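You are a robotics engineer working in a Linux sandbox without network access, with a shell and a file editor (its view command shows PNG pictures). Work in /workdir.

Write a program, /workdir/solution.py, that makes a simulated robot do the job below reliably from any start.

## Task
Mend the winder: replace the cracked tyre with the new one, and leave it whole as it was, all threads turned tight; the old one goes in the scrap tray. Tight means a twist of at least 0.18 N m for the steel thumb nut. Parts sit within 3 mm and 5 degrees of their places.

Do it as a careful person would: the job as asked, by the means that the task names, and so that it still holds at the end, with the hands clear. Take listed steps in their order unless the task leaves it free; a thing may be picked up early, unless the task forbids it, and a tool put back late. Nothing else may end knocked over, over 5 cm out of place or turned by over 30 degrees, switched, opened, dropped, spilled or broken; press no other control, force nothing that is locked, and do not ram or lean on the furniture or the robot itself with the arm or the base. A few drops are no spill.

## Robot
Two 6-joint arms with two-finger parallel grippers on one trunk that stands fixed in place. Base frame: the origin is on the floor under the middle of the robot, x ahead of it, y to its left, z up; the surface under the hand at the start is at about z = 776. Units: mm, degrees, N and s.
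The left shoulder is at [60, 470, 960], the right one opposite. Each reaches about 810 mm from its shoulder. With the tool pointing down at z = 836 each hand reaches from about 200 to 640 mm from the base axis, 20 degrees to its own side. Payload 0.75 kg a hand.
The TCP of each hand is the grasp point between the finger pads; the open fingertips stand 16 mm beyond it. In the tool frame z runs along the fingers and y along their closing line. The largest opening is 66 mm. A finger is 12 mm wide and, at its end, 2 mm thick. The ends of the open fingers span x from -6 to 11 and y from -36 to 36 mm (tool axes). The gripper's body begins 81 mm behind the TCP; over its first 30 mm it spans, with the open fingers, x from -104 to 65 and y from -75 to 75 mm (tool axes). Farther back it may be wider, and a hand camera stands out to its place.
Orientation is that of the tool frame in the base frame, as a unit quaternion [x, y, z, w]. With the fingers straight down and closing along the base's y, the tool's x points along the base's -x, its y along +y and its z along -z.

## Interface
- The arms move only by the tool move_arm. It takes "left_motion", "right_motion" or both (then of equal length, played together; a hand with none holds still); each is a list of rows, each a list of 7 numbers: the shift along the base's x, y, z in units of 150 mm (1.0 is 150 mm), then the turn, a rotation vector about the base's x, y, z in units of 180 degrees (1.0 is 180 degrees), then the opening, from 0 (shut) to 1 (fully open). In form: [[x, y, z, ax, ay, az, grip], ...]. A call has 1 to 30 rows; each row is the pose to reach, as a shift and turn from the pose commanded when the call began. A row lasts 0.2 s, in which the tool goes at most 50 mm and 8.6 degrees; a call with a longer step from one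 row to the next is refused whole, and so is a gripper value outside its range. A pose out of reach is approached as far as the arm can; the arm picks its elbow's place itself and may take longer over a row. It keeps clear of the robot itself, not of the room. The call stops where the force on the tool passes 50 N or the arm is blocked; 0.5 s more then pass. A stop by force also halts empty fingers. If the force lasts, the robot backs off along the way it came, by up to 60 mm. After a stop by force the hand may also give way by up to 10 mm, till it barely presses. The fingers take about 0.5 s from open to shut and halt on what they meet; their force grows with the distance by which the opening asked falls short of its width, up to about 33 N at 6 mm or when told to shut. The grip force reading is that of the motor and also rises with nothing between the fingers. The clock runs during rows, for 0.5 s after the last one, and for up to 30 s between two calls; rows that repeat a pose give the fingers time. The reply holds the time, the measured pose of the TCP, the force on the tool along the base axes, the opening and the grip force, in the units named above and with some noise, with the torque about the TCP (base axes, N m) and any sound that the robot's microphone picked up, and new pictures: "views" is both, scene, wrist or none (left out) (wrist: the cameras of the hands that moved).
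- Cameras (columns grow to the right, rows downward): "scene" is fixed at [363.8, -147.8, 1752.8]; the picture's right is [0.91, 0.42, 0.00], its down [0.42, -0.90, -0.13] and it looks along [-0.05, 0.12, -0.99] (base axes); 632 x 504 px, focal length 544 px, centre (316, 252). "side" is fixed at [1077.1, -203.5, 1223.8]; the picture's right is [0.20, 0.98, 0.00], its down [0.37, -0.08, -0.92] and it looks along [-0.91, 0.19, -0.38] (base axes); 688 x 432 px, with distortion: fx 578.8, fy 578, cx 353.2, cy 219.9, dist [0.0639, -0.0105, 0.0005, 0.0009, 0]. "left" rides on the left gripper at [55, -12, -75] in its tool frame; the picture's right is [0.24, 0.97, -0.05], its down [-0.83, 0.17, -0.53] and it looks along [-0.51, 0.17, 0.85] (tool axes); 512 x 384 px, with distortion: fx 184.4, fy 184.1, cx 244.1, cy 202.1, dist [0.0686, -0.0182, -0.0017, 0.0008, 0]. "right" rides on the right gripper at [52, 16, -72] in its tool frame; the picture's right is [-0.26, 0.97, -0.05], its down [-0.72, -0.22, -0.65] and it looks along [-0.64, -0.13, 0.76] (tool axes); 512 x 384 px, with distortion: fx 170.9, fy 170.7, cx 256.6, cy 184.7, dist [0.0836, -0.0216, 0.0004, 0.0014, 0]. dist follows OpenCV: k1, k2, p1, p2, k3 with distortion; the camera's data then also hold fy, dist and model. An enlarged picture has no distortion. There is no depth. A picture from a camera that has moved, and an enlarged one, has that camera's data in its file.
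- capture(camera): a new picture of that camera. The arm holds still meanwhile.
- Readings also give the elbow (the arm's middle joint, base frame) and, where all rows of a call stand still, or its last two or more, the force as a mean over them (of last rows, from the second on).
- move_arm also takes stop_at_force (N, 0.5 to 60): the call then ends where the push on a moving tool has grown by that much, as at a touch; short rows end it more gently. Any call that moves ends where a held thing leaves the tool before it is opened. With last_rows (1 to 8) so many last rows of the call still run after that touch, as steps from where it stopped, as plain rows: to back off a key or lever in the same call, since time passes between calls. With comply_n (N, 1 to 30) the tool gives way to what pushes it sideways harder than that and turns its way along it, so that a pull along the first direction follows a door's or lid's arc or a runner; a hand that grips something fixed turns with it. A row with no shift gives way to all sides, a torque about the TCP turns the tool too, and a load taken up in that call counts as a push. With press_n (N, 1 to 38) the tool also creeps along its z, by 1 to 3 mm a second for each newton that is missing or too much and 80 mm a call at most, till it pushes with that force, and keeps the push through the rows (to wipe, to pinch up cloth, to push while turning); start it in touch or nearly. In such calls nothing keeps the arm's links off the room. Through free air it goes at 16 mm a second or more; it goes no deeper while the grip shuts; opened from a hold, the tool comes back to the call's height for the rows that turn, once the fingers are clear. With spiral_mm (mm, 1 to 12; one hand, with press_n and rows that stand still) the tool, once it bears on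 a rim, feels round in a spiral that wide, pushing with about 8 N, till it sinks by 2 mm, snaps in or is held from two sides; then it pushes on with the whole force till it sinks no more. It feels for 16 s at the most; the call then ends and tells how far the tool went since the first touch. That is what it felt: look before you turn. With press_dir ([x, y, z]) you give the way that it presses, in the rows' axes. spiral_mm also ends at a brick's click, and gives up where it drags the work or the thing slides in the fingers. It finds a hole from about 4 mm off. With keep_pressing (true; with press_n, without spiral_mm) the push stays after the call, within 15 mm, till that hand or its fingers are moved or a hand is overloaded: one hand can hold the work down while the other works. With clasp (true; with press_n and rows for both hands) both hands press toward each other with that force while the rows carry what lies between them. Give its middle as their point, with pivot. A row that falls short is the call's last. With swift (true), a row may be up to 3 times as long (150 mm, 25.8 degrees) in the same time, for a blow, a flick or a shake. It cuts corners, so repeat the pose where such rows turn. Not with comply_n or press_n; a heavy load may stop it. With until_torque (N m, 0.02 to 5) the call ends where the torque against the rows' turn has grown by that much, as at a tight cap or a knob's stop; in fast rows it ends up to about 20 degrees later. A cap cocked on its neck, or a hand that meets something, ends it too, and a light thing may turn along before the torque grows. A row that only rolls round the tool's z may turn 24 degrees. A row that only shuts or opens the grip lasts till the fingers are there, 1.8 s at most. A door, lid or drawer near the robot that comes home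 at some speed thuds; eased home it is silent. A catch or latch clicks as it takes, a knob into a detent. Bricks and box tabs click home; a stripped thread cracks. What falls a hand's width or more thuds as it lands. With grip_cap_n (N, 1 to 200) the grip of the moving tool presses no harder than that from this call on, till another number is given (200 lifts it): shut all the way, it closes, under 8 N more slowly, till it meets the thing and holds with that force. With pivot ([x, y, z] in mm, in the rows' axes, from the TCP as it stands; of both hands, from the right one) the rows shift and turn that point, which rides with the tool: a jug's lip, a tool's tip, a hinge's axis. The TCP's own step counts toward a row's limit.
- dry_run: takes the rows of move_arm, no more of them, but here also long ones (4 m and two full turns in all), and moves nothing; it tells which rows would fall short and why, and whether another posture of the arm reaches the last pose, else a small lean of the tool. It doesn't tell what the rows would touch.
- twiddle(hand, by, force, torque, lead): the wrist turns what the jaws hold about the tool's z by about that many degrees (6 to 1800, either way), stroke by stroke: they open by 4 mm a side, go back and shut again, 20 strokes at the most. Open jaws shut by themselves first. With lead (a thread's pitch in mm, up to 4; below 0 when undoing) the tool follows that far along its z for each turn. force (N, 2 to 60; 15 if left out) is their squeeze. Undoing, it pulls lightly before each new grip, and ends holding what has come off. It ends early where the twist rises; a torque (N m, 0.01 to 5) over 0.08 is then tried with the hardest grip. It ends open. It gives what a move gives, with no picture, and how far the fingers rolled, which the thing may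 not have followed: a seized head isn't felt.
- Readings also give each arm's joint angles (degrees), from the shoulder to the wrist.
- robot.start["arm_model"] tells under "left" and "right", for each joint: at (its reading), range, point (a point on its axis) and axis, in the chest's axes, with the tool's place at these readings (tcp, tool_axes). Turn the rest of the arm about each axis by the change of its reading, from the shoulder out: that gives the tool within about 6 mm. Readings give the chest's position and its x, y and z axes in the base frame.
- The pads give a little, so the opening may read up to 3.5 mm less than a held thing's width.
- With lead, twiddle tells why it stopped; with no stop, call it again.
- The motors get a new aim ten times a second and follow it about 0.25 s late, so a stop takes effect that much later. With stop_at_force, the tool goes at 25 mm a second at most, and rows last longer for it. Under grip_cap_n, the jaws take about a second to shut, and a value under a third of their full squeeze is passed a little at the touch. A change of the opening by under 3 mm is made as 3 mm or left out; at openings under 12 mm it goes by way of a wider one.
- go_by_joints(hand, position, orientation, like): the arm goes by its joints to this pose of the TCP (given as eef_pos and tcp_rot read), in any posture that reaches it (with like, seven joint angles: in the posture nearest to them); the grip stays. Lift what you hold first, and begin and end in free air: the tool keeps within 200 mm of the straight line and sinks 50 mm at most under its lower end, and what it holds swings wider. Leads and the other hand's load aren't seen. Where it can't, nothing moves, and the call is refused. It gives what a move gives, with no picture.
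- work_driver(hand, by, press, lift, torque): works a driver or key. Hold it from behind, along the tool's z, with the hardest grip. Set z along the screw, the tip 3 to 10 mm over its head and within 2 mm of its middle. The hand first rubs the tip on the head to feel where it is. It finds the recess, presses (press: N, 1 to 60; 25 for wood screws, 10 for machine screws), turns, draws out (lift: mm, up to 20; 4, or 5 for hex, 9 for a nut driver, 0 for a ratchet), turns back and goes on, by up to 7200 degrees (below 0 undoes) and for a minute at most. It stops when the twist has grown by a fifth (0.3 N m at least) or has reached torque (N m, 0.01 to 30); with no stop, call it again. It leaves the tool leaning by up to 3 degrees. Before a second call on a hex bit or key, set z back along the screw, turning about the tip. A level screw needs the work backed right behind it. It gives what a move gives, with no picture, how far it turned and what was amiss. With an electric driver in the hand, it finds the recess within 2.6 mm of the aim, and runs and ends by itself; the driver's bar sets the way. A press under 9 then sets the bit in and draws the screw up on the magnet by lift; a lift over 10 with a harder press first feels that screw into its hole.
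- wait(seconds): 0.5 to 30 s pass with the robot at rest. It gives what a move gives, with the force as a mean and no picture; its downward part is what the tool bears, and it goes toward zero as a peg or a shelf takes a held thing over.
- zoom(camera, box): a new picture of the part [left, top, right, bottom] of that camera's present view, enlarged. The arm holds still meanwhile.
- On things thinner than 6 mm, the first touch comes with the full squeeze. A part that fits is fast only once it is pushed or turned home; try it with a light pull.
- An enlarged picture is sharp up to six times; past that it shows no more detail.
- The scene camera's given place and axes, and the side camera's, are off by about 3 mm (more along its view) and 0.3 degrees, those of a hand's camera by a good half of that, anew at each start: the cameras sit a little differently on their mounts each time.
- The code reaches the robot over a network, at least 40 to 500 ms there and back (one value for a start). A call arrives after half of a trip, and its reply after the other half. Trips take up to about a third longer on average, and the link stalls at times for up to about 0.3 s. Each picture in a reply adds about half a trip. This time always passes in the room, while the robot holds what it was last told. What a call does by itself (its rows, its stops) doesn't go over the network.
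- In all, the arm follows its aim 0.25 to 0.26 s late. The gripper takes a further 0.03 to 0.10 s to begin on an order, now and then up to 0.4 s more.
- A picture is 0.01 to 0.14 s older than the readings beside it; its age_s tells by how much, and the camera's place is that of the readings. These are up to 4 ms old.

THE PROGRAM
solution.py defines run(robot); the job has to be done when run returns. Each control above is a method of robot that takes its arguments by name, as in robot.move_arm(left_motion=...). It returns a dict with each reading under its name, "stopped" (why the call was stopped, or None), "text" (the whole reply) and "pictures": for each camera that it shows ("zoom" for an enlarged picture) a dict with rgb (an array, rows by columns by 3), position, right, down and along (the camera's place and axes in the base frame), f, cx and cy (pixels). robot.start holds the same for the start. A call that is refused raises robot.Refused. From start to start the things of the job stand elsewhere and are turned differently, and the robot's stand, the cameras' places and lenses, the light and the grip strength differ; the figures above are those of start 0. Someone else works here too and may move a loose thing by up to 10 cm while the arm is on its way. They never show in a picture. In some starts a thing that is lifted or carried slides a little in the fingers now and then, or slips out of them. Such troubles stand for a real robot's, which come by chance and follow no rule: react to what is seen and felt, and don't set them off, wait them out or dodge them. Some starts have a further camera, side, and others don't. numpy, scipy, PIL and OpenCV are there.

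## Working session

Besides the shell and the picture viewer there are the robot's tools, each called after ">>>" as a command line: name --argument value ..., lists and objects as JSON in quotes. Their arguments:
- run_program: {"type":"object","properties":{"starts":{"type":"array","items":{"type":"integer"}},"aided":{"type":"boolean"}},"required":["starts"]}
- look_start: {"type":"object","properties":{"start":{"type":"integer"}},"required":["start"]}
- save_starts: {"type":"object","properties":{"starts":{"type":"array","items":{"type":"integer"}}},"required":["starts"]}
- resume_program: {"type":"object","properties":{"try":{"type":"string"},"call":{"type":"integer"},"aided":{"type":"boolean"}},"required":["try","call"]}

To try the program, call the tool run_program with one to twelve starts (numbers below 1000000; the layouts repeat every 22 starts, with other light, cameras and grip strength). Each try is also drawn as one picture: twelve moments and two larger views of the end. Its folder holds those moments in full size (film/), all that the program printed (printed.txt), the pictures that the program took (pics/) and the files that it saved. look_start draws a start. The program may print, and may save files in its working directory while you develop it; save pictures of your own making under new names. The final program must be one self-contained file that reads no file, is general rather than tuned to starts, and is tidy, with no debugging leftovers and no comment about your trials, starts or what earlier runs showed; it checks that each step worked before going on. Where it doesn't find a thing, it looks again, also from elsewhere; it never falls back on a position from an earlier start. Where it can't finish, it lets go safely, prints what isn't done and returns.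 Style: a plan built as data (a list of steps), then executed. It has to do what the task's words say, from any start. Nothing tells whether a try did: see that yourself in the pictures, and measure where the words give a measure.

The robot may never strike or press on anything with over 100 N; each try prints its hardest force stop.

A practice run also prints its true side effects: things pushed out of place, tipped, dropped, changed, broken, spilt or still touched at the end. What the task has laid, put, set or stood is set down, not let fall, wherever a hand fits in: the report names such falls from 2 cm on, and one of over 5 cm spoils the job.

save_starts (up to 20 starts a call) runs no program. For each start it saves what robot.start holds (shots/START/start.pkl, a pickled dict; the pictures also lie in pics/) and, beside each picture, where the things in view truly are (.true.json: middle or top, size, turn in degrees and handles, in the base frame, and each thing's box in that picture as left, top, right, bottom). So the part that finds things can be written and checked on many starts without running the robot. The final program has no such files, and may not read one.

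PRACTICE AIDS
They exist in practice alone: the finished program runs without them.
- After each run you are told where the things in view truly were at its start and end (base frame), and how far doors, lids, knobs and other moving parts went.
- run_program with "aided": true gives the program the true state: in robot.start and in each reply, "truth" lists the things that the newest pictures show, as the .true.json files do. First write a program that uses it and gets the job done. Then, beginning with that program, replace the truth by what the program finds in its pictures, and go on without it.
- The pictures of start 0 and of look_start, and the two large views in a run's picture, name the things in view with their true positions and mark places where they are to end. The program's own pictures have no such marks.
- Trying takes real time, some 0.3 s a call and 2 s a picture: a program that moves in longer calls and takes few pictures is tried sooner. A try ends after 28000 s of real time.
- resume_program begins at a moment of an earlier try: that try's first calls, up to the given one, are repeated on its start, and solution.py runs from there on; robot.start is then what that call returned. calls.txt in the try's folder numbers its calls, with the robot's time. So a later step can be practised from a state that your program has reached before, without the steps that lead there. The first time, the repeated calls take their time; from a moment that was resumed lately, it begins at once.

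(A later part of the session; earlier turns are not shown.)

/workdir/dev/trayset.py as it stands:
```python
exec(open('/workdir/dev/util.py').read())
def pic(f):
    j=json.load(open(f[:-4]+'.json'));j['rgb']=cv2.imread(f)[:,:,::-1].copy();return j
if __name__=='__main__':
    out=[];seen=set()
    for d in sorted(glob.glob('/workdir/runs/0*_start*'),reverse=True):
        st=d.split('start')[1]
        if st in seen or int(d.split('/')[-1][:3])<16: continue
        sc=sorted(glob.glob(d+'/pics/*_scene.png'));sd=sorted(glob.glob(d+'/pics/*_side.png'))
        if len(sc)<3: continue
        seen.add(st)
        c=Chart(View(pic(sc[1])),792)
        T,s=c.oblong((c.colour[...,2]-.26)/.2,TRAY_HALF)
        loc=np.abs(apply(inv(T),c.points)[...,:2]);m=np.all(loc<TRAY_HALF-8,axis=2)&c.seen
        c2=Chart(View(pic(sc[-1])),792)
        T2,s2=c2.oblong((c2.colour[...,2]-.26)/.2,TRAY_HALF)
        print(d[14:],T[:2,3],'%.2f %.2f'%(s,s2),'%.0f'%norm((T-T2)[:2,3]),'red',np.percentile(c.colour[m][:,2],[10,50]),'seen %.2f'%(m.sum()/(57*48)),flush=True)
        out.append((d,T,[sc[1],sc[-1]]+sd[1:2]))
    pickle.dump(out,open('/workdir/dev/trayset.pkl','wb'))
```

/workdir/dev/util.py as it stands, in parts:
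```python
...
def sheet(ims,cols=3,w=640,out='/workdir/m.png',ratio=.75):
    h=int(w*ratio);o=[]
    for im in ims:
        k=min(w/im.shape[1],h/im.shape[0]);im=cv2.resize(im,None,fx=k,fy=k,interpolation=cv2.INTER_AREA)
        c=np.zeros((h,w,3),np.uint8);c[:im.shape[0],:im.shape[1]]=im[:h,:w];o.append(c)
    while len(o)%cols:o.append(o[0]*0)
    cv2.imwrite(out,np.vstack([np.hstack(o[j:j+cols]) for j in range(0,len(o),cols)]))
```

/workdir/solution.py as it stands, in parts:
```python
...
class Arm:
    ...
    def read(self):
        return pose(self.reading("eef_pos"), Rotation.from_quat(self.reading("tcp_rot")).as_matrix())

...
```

>>> run_program --starts '[700021,711024,722029,733030,744033,755034,766037,777038,788039,799025]'

```text
start 700021: the program ran to its end; ended at 676 s after 563 calls; force stops 0; side effects: none; picture: runs/041_start700021/film.png
truly, at the start (base frame, mm): table bobbin winder middle [433.0, 37.0, 804.0], turned -68.0 degrees; new tyre middle [376.0, 261.0, 784.0], turned 53.0 degrees; brass clamp disc middle [437.0, 26.0, 826.0], turned -68.0 degrees; steel thumb nut middle [437.0, 26.0, 837.0], turned -68.0 degrees; cracked tyre middle [437.0, 26.0, 816.0], turned -68.0 degrees; scrap top [354.0, -227.0, 774.0], turned -90.0 degrees; scrap tray middle [354.0, -227.0, 781.0], turned -90.0 degrees; spare tyre board middle [399.0, 244.0, 774.0], turned -108.0 degrees; steel washer middle [670.0, -61.0, 773.0], turned 121.0 degrees; steel ruler middle [586.0, -400.0, 771.0], turned 128.0 degrees; steel washer middle [692.0, -227.0, 773.0], turned 51.0 degrees
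truly, at the end (base frame, mm): table bobbin winder middle [425.0, 46.0, 804.0], turned -70.0 degrees; new tyre middle [430.0, 35.0, 816.0], turned 24.0 degrees; brass clamp disc middle [430.0, 34.0, 826.0], turned -84.0 degrees; steel thumb nut middle [430.0, 35.0, 837.0], turned 5.0 degrees; cracked tyre middle [351.0, -224.0, 780.0], turned -88.0 degrees; scrap top [354.0, -226.0, 774.0], turned -90.0 degrees; spare tyre board middle [398.0, 239.0, 774.0], turned -107.0 degrees; scrap tray middle [354.0, -226.0, 781.0], turned -90.0 degrees; steel ruler middle [586.0, -400.0, 771.0], turned 128.0 degrees; tailors chalk middle [614.0, -646.0, 774.0], turned -33.0 degrees; dotted tie cloth middle [653.0, 411.0, 784.0], its own corners [[503.0, 525.0, 784.0], [510.0, 303.0, 783.0], [790.0, 308.0, 784.0], [783.0, 530.0, 787.0]], 100% lying open; pressing mat middle [674.0, 414.0, 777.0], turned -88.0 degrees
truly, parts that move: iron heat dial turns from 0 (shut) to 270 (open) degrees: 0 at the start, 0 to 0 on the way, 0 at the end
The thumb nut holds 0.35 N m.
The winder is mended.

start 711024: the program ran to its end; ended at 880 s after 577 calls; force stops 0; side effects: none; picture: runs/041_start711024/film.png
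truly, at the start (base frame, mm): table bobbin winder middle [347.0, -80.0, 804.0], turned -91.0 degrees; new tyre middle [360.0, 152.0, 781.0], turned 38.0 degrees; brass clamp disc middle [346.0, -92.0, 825.0], turned -91.0 degrees; steel thumb nut middle [346.0, -92.0, 836.0], turned -91.0 degrees; cracked tyre middle [346.0, -92.0, 815.0], turned -91.0 degrees; scrap top [360.0, -283.0, 775.0], turned -63.0 degrees; scrap tray middle [360.0, -283.0, 781.0], turned -63.0 degrees; spare tyre board middle [413.0, 104.0, 775.0], turned -79.0 degrees; steel washer middle [660.0, -163.0, 773.0], turned 120.0 degrees
truly, at the end (base frame, mm): table bobbin winder middle [338.0, -92.0, 804.0], turned -89.0 degrees; new tyre middle [338.0, -104.0, 815.0], turned 169.0 degrees; brass clamp disc middle [338.0, -104.0, 825.0], turned -81.0 degrees; steel thumb nut middle [338.0, -104.0, 836.0], turned -4.0 degrees; cracked tyre middle [349.0, -285.0, 780.0], turned -110.0 degrees; scrap top [356.0, -277.0, 775.0], turned -63.0 degrees; scrap tray middle [356.0, -277.0, 781.0], turned -63.0 degrees; steel ruler middle [571.0, -501.0, 771.0], turned 127.0 degrees
truly, parts that move: iron heat dial turns from 0 (shut) to 270 (open) degrees: 0 at the start, 0 to 0 on the way, 0 at the end
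The thumb nut holds 0.36 N m.
The winder is mended.

start 722029: the program ran to its end; ended at 681 s after 521 calls; force stops 0; side effects: none; picture: runs/041_start722029/film.png
truly, at the start (base frame, mm): table bobbin winder middle [405.0, -138.0, 823.0], turned -99.0 degrees; new tyre middle [461.0, 94.0, 802.0], turned -138.0 degrees; brass clamp disc middle [403.0, -150.0, 844.0], turned -99.0 degrees; steel thumb nut middle [403.0, -150.0, 856.0], turned -99.0 degrees; cracked tyre middle [403.0, -150.0, 834.0], turned -99.0 degrees; scrap top [403.0, -350.0, 793.0], turned -80.0 degrees; spare tyre board middle [493.0, 65.0, 793.0], turned -81.0 degrees; scrap tray middle [403.0, -350.0, 800.0], turned -80.0 degrees; steel ruler middle [602.0, -525.0, 790.0], turned 126.0 degrees
truly, at the end (base frame, mm): table bobbin winder middle [402.0, -146.0, 823.0], turned -100.0 degrees; new tyre middle [400.0, -157.0, 834.0], turned -138.0 degrees; brass clamp disc middle [400.0, -157.0, 844.0], turned -116.0 degrees; steel thumb nut middle [400.0, -157.0, 855.0], turned -137.0 degrees; cracked tyre middle [408.0, -351.0, 799.0], turned -124.0 degrees; scrap top [403.0, -350.0, 793.0], turned -80.0 degrees; paper ball middle [317.0, 599.0, 802.0], turned -40.0 degrees; scrap tray middle [403.0, -350.0, 800.0], turned -80.0 degrees; steel ruler middle [602.0, -525.0, 790.0], turned 126.0 degrees; tailors chalk middle [532.0, -745.0, 793.0], turned -45.0 degrees
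screw the thumb nut on: the thumb nut is not where it was
The thumb nut holds 0.33 N m.
The winder is mended.

start 733030: the program ran to its end; ended at 739 s after 576 calls; force stops 0; side effects: none; picture: runs/041_start733030/film.png
truly, at the start (base frame, mm): table bobbin winder middle [418.0, 9.0, 813.0], turned -83.0 degrees; new tyre middle [403.0, -160.0, 793.0], turned 69.0 degrees; brass clamp disc middle [419.0, -3.0, 835.0], turned -83.0 degrees; steel thumb nut middle [419.0, -3.0, 846.0], turned -83.0 degrees; cracked tyre middle [419.0, -3.0, 825.0], turned -83.0 degrees; scrap top [448.0, 184.0, 784.0], turned -84.0 degrees; scrap tray middle [448.0, 184.0, 790.0], turned -84.0 degrees; spare tyre board middle [428.0, -194.0, 784.0], turned -93.0 degrees
truly, at the end (base frame, mm): table bobbin winder middle [417.0, 8.0, 813.0], turned -88.0 degrees; new tyre middle [418.0, -3.0, 825.0], turned 70.0 degrees; brass clamp disc middle [418.0, -3.0, 834.0], turned -56.0 degrees; steel thumb nut middle [417.0, -4.0, 846.0], turned -152.0 degrees; cracked tyre middle [449.0, 184.0, 789.0], turned -135.0 degrees; scrap top [448.0, 184.0, 784.0], turned -84.0 degrees; paper ball middle [313.0, 698.0, 793.0], turned -36.0 degrees; spare tyre board middle [428.0, -194.0, 784.0], turned -93.0 degrees; scrap tray middle [448.0, 184.0, 790.0], turned -84.0 degrees; steel ruler middle [662.0, -407.0, 780.0], turned 130.0 degrees; tailors chalk middle [656.0, -672.0, 784.0], turned -16.0 degrees
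truly, parts that move: iron heat dial turns from 0 (shut) to 270 (open) degrees: 0 at the start, 0 to 0 on the way, 0 at the end
screw the thumb nut on: the thumb nut is not where it was
The thumb nut holds 0.34 N m.
The winder is mended.

start 744033: the program ran to its end; ended at 797 s after 618 calls; force stops 0; side effects: none; picture: runs/041_start744033/film.png
truly, at the start (base frame, mm): table bobbin winder middle [476.0, 76.0, 804.0], turned -85.0 degrees; new tyre middle [582.0, 181.0, 785.0], turned 131.0 degrees; brass clamp disc middle [477.0, 64.0, 824.0], turned -85.0 degrees; steel thumb nut middle [477.0, 64.0, 835.0], turned -85.0 degrees; cracked tyre middle [477.0, 64.0, 815.0], turned -85.0 degrees; scrap top [461.0, -124.0, 776.0], turned -104.0 degrees; scrap tray middle [461.0, -124.0, 784.0], turned -104.0 degrees; spare tyre board middle [609.0, 232.0, 776.0], turned -87.0 degrees; steel ruler middle [634.0, -347.0, 773.0], turned 117.0 degrees
truly, at the end (base frame, mm): table bobbin winder middle [463.0, 86.0, 804.0], turned -92.0 degrees; new tyre middle [462.0, 75.0, 815.0], turned 107.0 degrees; brass clamp disc middle [464.0, 75.0, 824.0], turned -166.0 degrees; steel thumb nut middle [463.0, 75.0, 835.0], turned 126.0 degrees; cracked tyre middle [466.0, -122.0, 782.0], turned -125.0 degrees; scrap top [462.0, -122.0, 776.0], turned -104.0 degrees; tailors chalk middle [587.0, -636.0, 776.0], turned -125.0 degrees; dotted cloth strip middle [501.0, -768.0, 773.0], its own corners [[441.0, -857.0, 773.0], [508.0, -872.0, 773.0], [556.0, -678.0, 773.0], [489.0, -663.0, 773.0]], 100% lying open; start key middle [671.0, -746.0, 958.0], slid to -0.0 (shut 0.0, open 3.0); steel ruler middle [634.0, -347.0, 773.0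], turned 117.0 degrees
truly, parts that move: start key slides from 0 (shut) to 3 (open) mm: -0 at the start, -0 to -0 on the way, -0 at the end
The thumb nut holds 0.31 N m.
The winder is mended.

start 755034: the program ran to its end; ended at 826 s after 571 calls; force stops 0; side effects: none; picture: runs/041_start755034/film.png
truly, at the start (base frame, mm): table bobbin winder middle [432.0, 23.0, 815.0], turned -105.0 degrees; new tyre middle [481.0, -206.0, 795.0], turned -80.0 degrees; brass clamp disc middle [429.0, 11.0, 836.0], turned -105.0 degrees; steel thumb nut middle [429.0, 11.0, 848.0], turned -105.0 degrees; cracked tyre middle [429.0, 11.0, 827.0], turned -105.0 degrees; scrap top [506.0, 247.0, 786.0], turned 95.0 degrees; spare tyre board middle [480.0, -217.0, 786.0], turned 96.0 degrees; scrap tray middle [506.0, 247.0, 792.0], turned 95.0 degrees
truly, at the end (base frame, mm): table bobbin winder middle [422.0, 33.0, 815.0], turned -111.0 degrees; new tyre middle [418.0, 23.0, 827.0], turned -66.0 degrees; brass clamp disc middle [418.0, 22.0, 836.0], turned 50.0 degrees; steel thumb nut middle [418.0, 22.0, 847.0], turned -157.0 degrees; cracked tyre middle [502.0, 246.0, 791.0], turned -85.0 degrees; scrap top [506.0, 247.0, 786.0], turned 95.0 degrees; scrap tray middle [506.0, 247.0, 792.0], turned 95.0 degrees; tailors chalk middle [622.0, -638.0, 785.0], turned -40.0 degrees; spare tyre board middle [480.0, -217.0, 786.0], turned 96.0 degrees
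The thumb nut holds 0.35 N m.
The winder is mended.

start 766037: the program ran to its end; ended at 820 s after 605 calls; force stops 0; side effects: none; picture: runs/041_start766037/film.png
truly, at the start (base frame, mm): table bobbin winder middle [408.0, -20.0, 805.0], turned -68.0 degrees; new tyre middle [397.0, -257.0, 785.0], turned -8.0 degrees; brass clamp disc middle [412.0, -31.0, 827.0], turned -68.0 degrees; steel thumb nut middle [412.0, -31.0, 838.0], turned -68.0 degrees; cracked tyre middle [412.0, -31.0, 817.0], turned -68.0 degrees; scrap top [396.0, 204.0, 775.0], turned 101.0 degrees; scrap tray middle [396.0, 204.0, 782.0], turned 101.0 degrees; spare tyre board middle [411.0, -205.0, 775.0], turned 87.0 degrees
truly, at the end (base frame, mm): table bobbin winder middle [399.0, -36.0, 805.0], turned -69.0 degrees; new tyre middle [403.0, -46.0, 817.0], turned 14.0 degrees; brass clamp disc middle [403.0, -46.0, 826.0], turned -63.0 degrees; steel thumb nut middle [403.0, -47.0, 838.0], turned 93.0 degrees; cracked tyre middle [398.0, 202.0, 781.0], turned -49.0 degrees; scrap top [398.0, 203.0, 775.0], turned 101.0 degrees; tailors chalk middle [604.0, -597.0, 775.0], turned -74.0 degrees; scrap tray middle [398.0, 203.0, 782.0], turned 101.0 degrees; spare tyre board middle [411.0, -205.0, 775.0], turned 87.0 degrees; steel ruler middle [623.0, -412.0, 772.0], turned 130.0 degrees; dotted tie cloth middle [664.0, 402.0, 784.0], its own corners [[510.0, 511.0, 784.0], [525.0, 289.0, 784.0], [804.0, 303.0, 784.0], [790.0, 525.0, 787.0]], 100% lying open
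truly, parts that move: iron heat dial turns from 0 (shut) to 270 (open) degrees: 0 at the start, 0 to 0 on the way, 0 at the end
The thumb nut holds 0.29 N m.
The winder is mended.

start 777038: the program ran to its end; ended at 883 s after 527 calls; force stops 0; side effects: none; picture: runs/041_start777038/film.png
truly, at the start (base frame, mm): table bobbin winder middle [453.0, -70.0, 819.0], turned -85.0 degrees; new tyre middle [532.0, 178.0, 799.0], turned -99.0 degrees; brass clamp disc middle [454.0, -81.0, 840.0], turned -85.0 degrees; steel thumb nut middle [454.0, -81.0, 851.0], turned -85.0 degrees; cracked tyre middle [454.0, -81.0, 830.0], turned -85.0 degrees; scrap top [501.0, -266.0, 790.0], turned -88.0 degrees; spare tyre board middle [510.0, 140.0, 790.0], turned -72.0 degrees; scrap tray middle [501.0, -266.0, 797.0], turned -88.0 degrees
truly, at the end (base frame, mm): table bobbin winder middle [445.0, -80.0, 819.0], turned -87.0 degrees; new tyre middle [446.0, -92.0, 830.0], turned -137.0 degrees; brass clamp disc middle [446.0, -92.0, 840.0], turned -35.0 degrees; steel thumb nut middle [446.0, -92.0, 851.0], turned -168.0 degrees; cracked tyre middle [499.0, -265.0, 795.0], turned -106.0 degrees; scrap top [501.0, -266.0, 790.0], turned -88.0 degrees; paper ball middle [361.0, 615.0, 797.0], turned -36.0 degrees; scrap tray middle [501.0, -266.0, 797.0], turned -88.0 degrees
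The thumb nut holds 0.35 N m.
The winder is mended.

start 788039: the program ran to its end; ended at 849 s after 584 calls; force stops 0; side effects: none; picture: runs/041_start788039/film.png
truly, at the start (base frame, mm): table bobbin winder middle [433.0, 62.0, 806.0], turned -99.0 degrees; new tyre middle [523.0, 223.0, 787.0], turned 28.0 degrees; brass clamp disc middle [432.0, 50.0, 826.0], turned -99.0 degrees; steel thumb nut middle [432.0, 50.0, 837.0], turned -99.0 degrees; cracked tyre middle [432.0, 50.0, 817.0], turned -99.0 degrees; scrap top [526.0, -179.0, 778.0], turned -81.0 degrees; spare tyre board middle [508.0, 235.0, 778.0], turned -120.0 degrees; scrap tray middle [526.0, -179.0, 785.0], turned -81.0 degrees
truly, at the end (base frame, mm): table bobbin winder middle [423.0, 73.0, 806.0], turned -105.0 degrees; new tyre middle [420.0, 61.0, 817.0], turned -13.0 degrees; brass clamp disc middle [420.0, 61.0, 826.0], turned -167.0 degrees; steel thumb nut middle [420.0, 62.0, 837.0], turned -26.0 degrees; cracked tyre middle [527.0, -175.0, 783.0], turned -126.0 degrees; scrap top [527.0, -179.0, 778.0], turned -81.0 degrees; paper ball middle [332.0, 735.0, 786.0], turned -34.0 degrees; spare tyre board middle [508.0, 235.0, 778.0], turned -120.0 degrees
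The thumb nut holds 0.34 N m.
The winder is mended.

start 799025: the program ran to its end; ended at 779 s after 551 calls; force stops 0; side effects: none; picture: runs/041_start799025/film.png
truly, at the start (base frame, mm): table bobbin winder middle [403.0, 89.0, 822.0], turned -103.0 degrees; new tyre middle [483.0, 266.0, 795.0], turned 27.0 degrees; brass clamp disc middle [400.0, 77.0, 843.0], turned -103.0 degrees; steel thumb nut middle [400.0, 77.0, 854.0], turned -103.0 degrees; cracked tyre middle [400.0, 77.0, 833.0], turned -103.0 degrees; scrap top [462.0, -168.0, 794.0], turned -88.0 degrees; scrap tray middle [462.0, -168.0, 801.0], turned -88.0 degrees; spare tyre board middle [419.0, 320.0, 793.0], turned -122.0 degrees
truly, at the end (base frame, mm): table bobbin winder middle [402.0, 90.0, 822.0], turned -109.0 degrees; new tyre middle [398.0, 78.0, 833.0], turned -10.0 degrees; brass clamp disc middle [398.0, 78.0, 843.0], turned 178.0 degrees; steel thumb nut middle [398.0, 79.0, 854.0], turned -29.0 degrees; cracked tyre middle [466.0, -166.0, 799.0], turned -129.0 degrees; scrap top [462.0, -168.0, 794.0], turned -88.0 degrees; spare tyre board middle [419.0, 320.0, 793.0], turned -122.0 degrees; tailors chalk middle [638.0, -546.0, 793.0], turned -66.0 degrees; scrap tray middle [462.0, -168.0, 801.0], turned -88.0 degrees
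The thumb nut holds 0.35 N m.
The winder is mended.
```

```bash
cd /workdir && cat > /tmp/t5.py <<'E'
__name__='x'
exec(open('/workdir/dev/trayset.py').read())
ims=[]
for d in sorted(glob.glob('/workdir/runs/041_start*')):
    fs=sorted(glob.glob(d+'/pics/*.png'))
    last=max(i for i,f in enumerate(fs) if f.endswith('scene.png'))
    for f in (fs[last-1],fs[-1]):
        im=cv2.imread(f);cv2.putText(im,d.split('start')[1],(8,40),0,1.3,(0,255,255),3);ims.append(im)
sheet(ims,4,330)
E
python3 /tmp/t5.py; md5sum solution.py runs/041_start700021/solution.py
```

```text
34dfface322fac448874f7c44ea6d386  solution.py
34dfface322fac448874f7c44ea6d386  runs/041_start700021/solution.py
```

View /workdir/m.png

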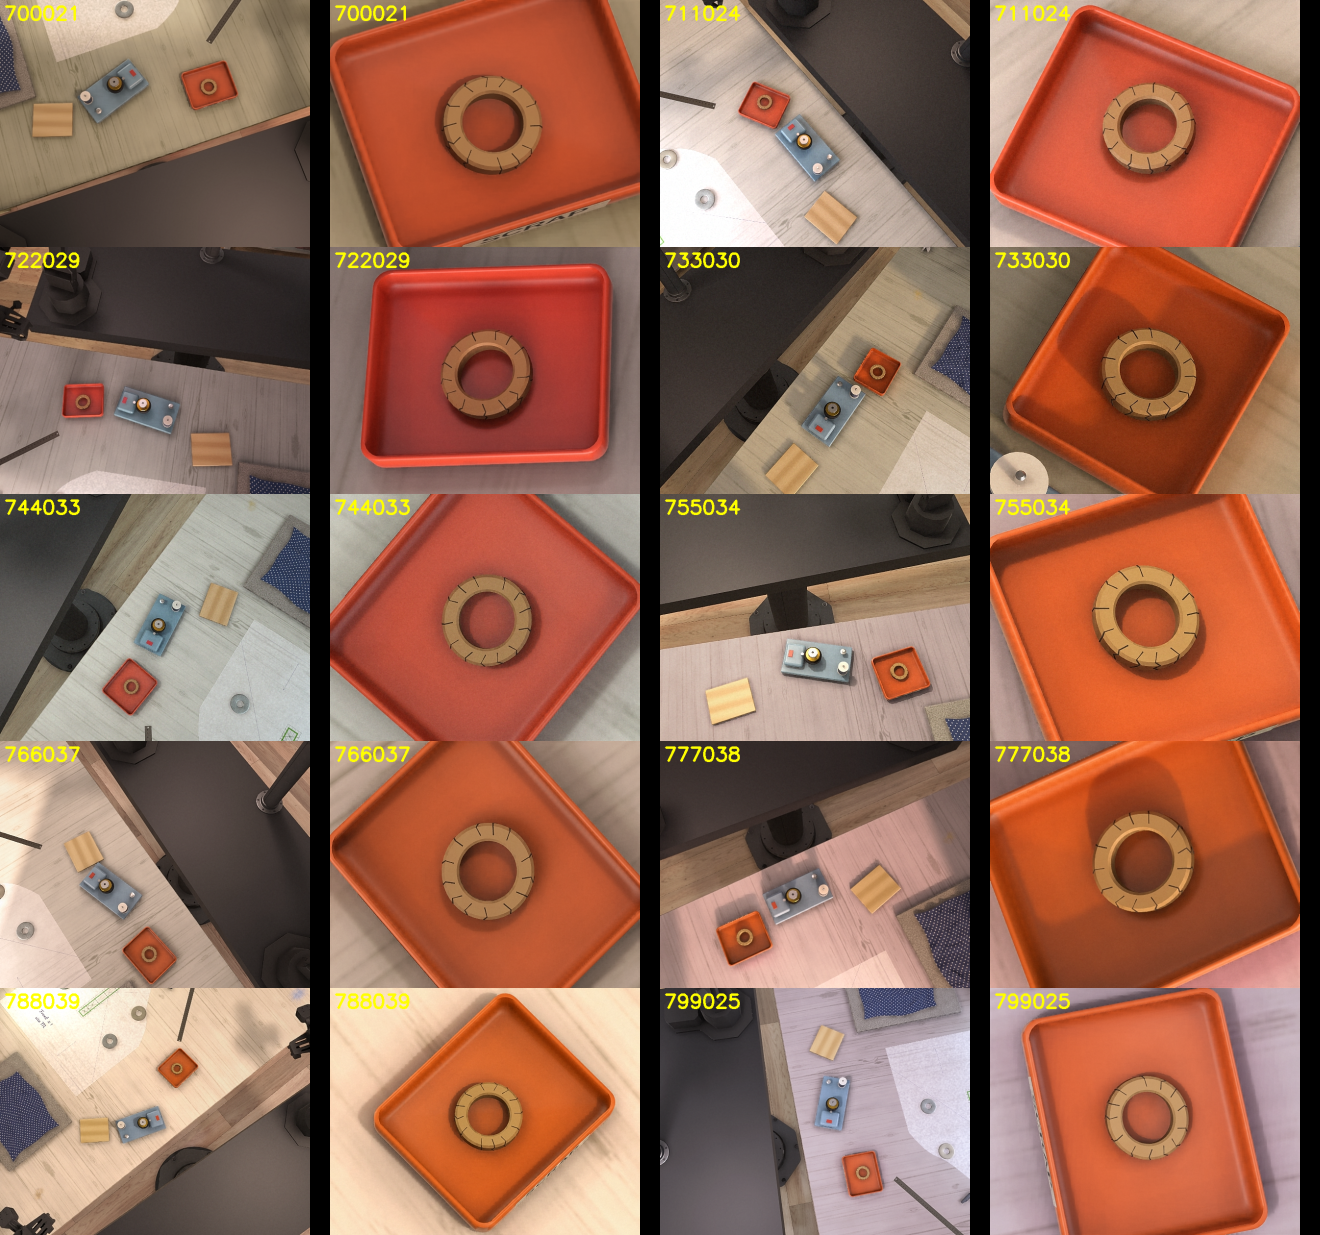

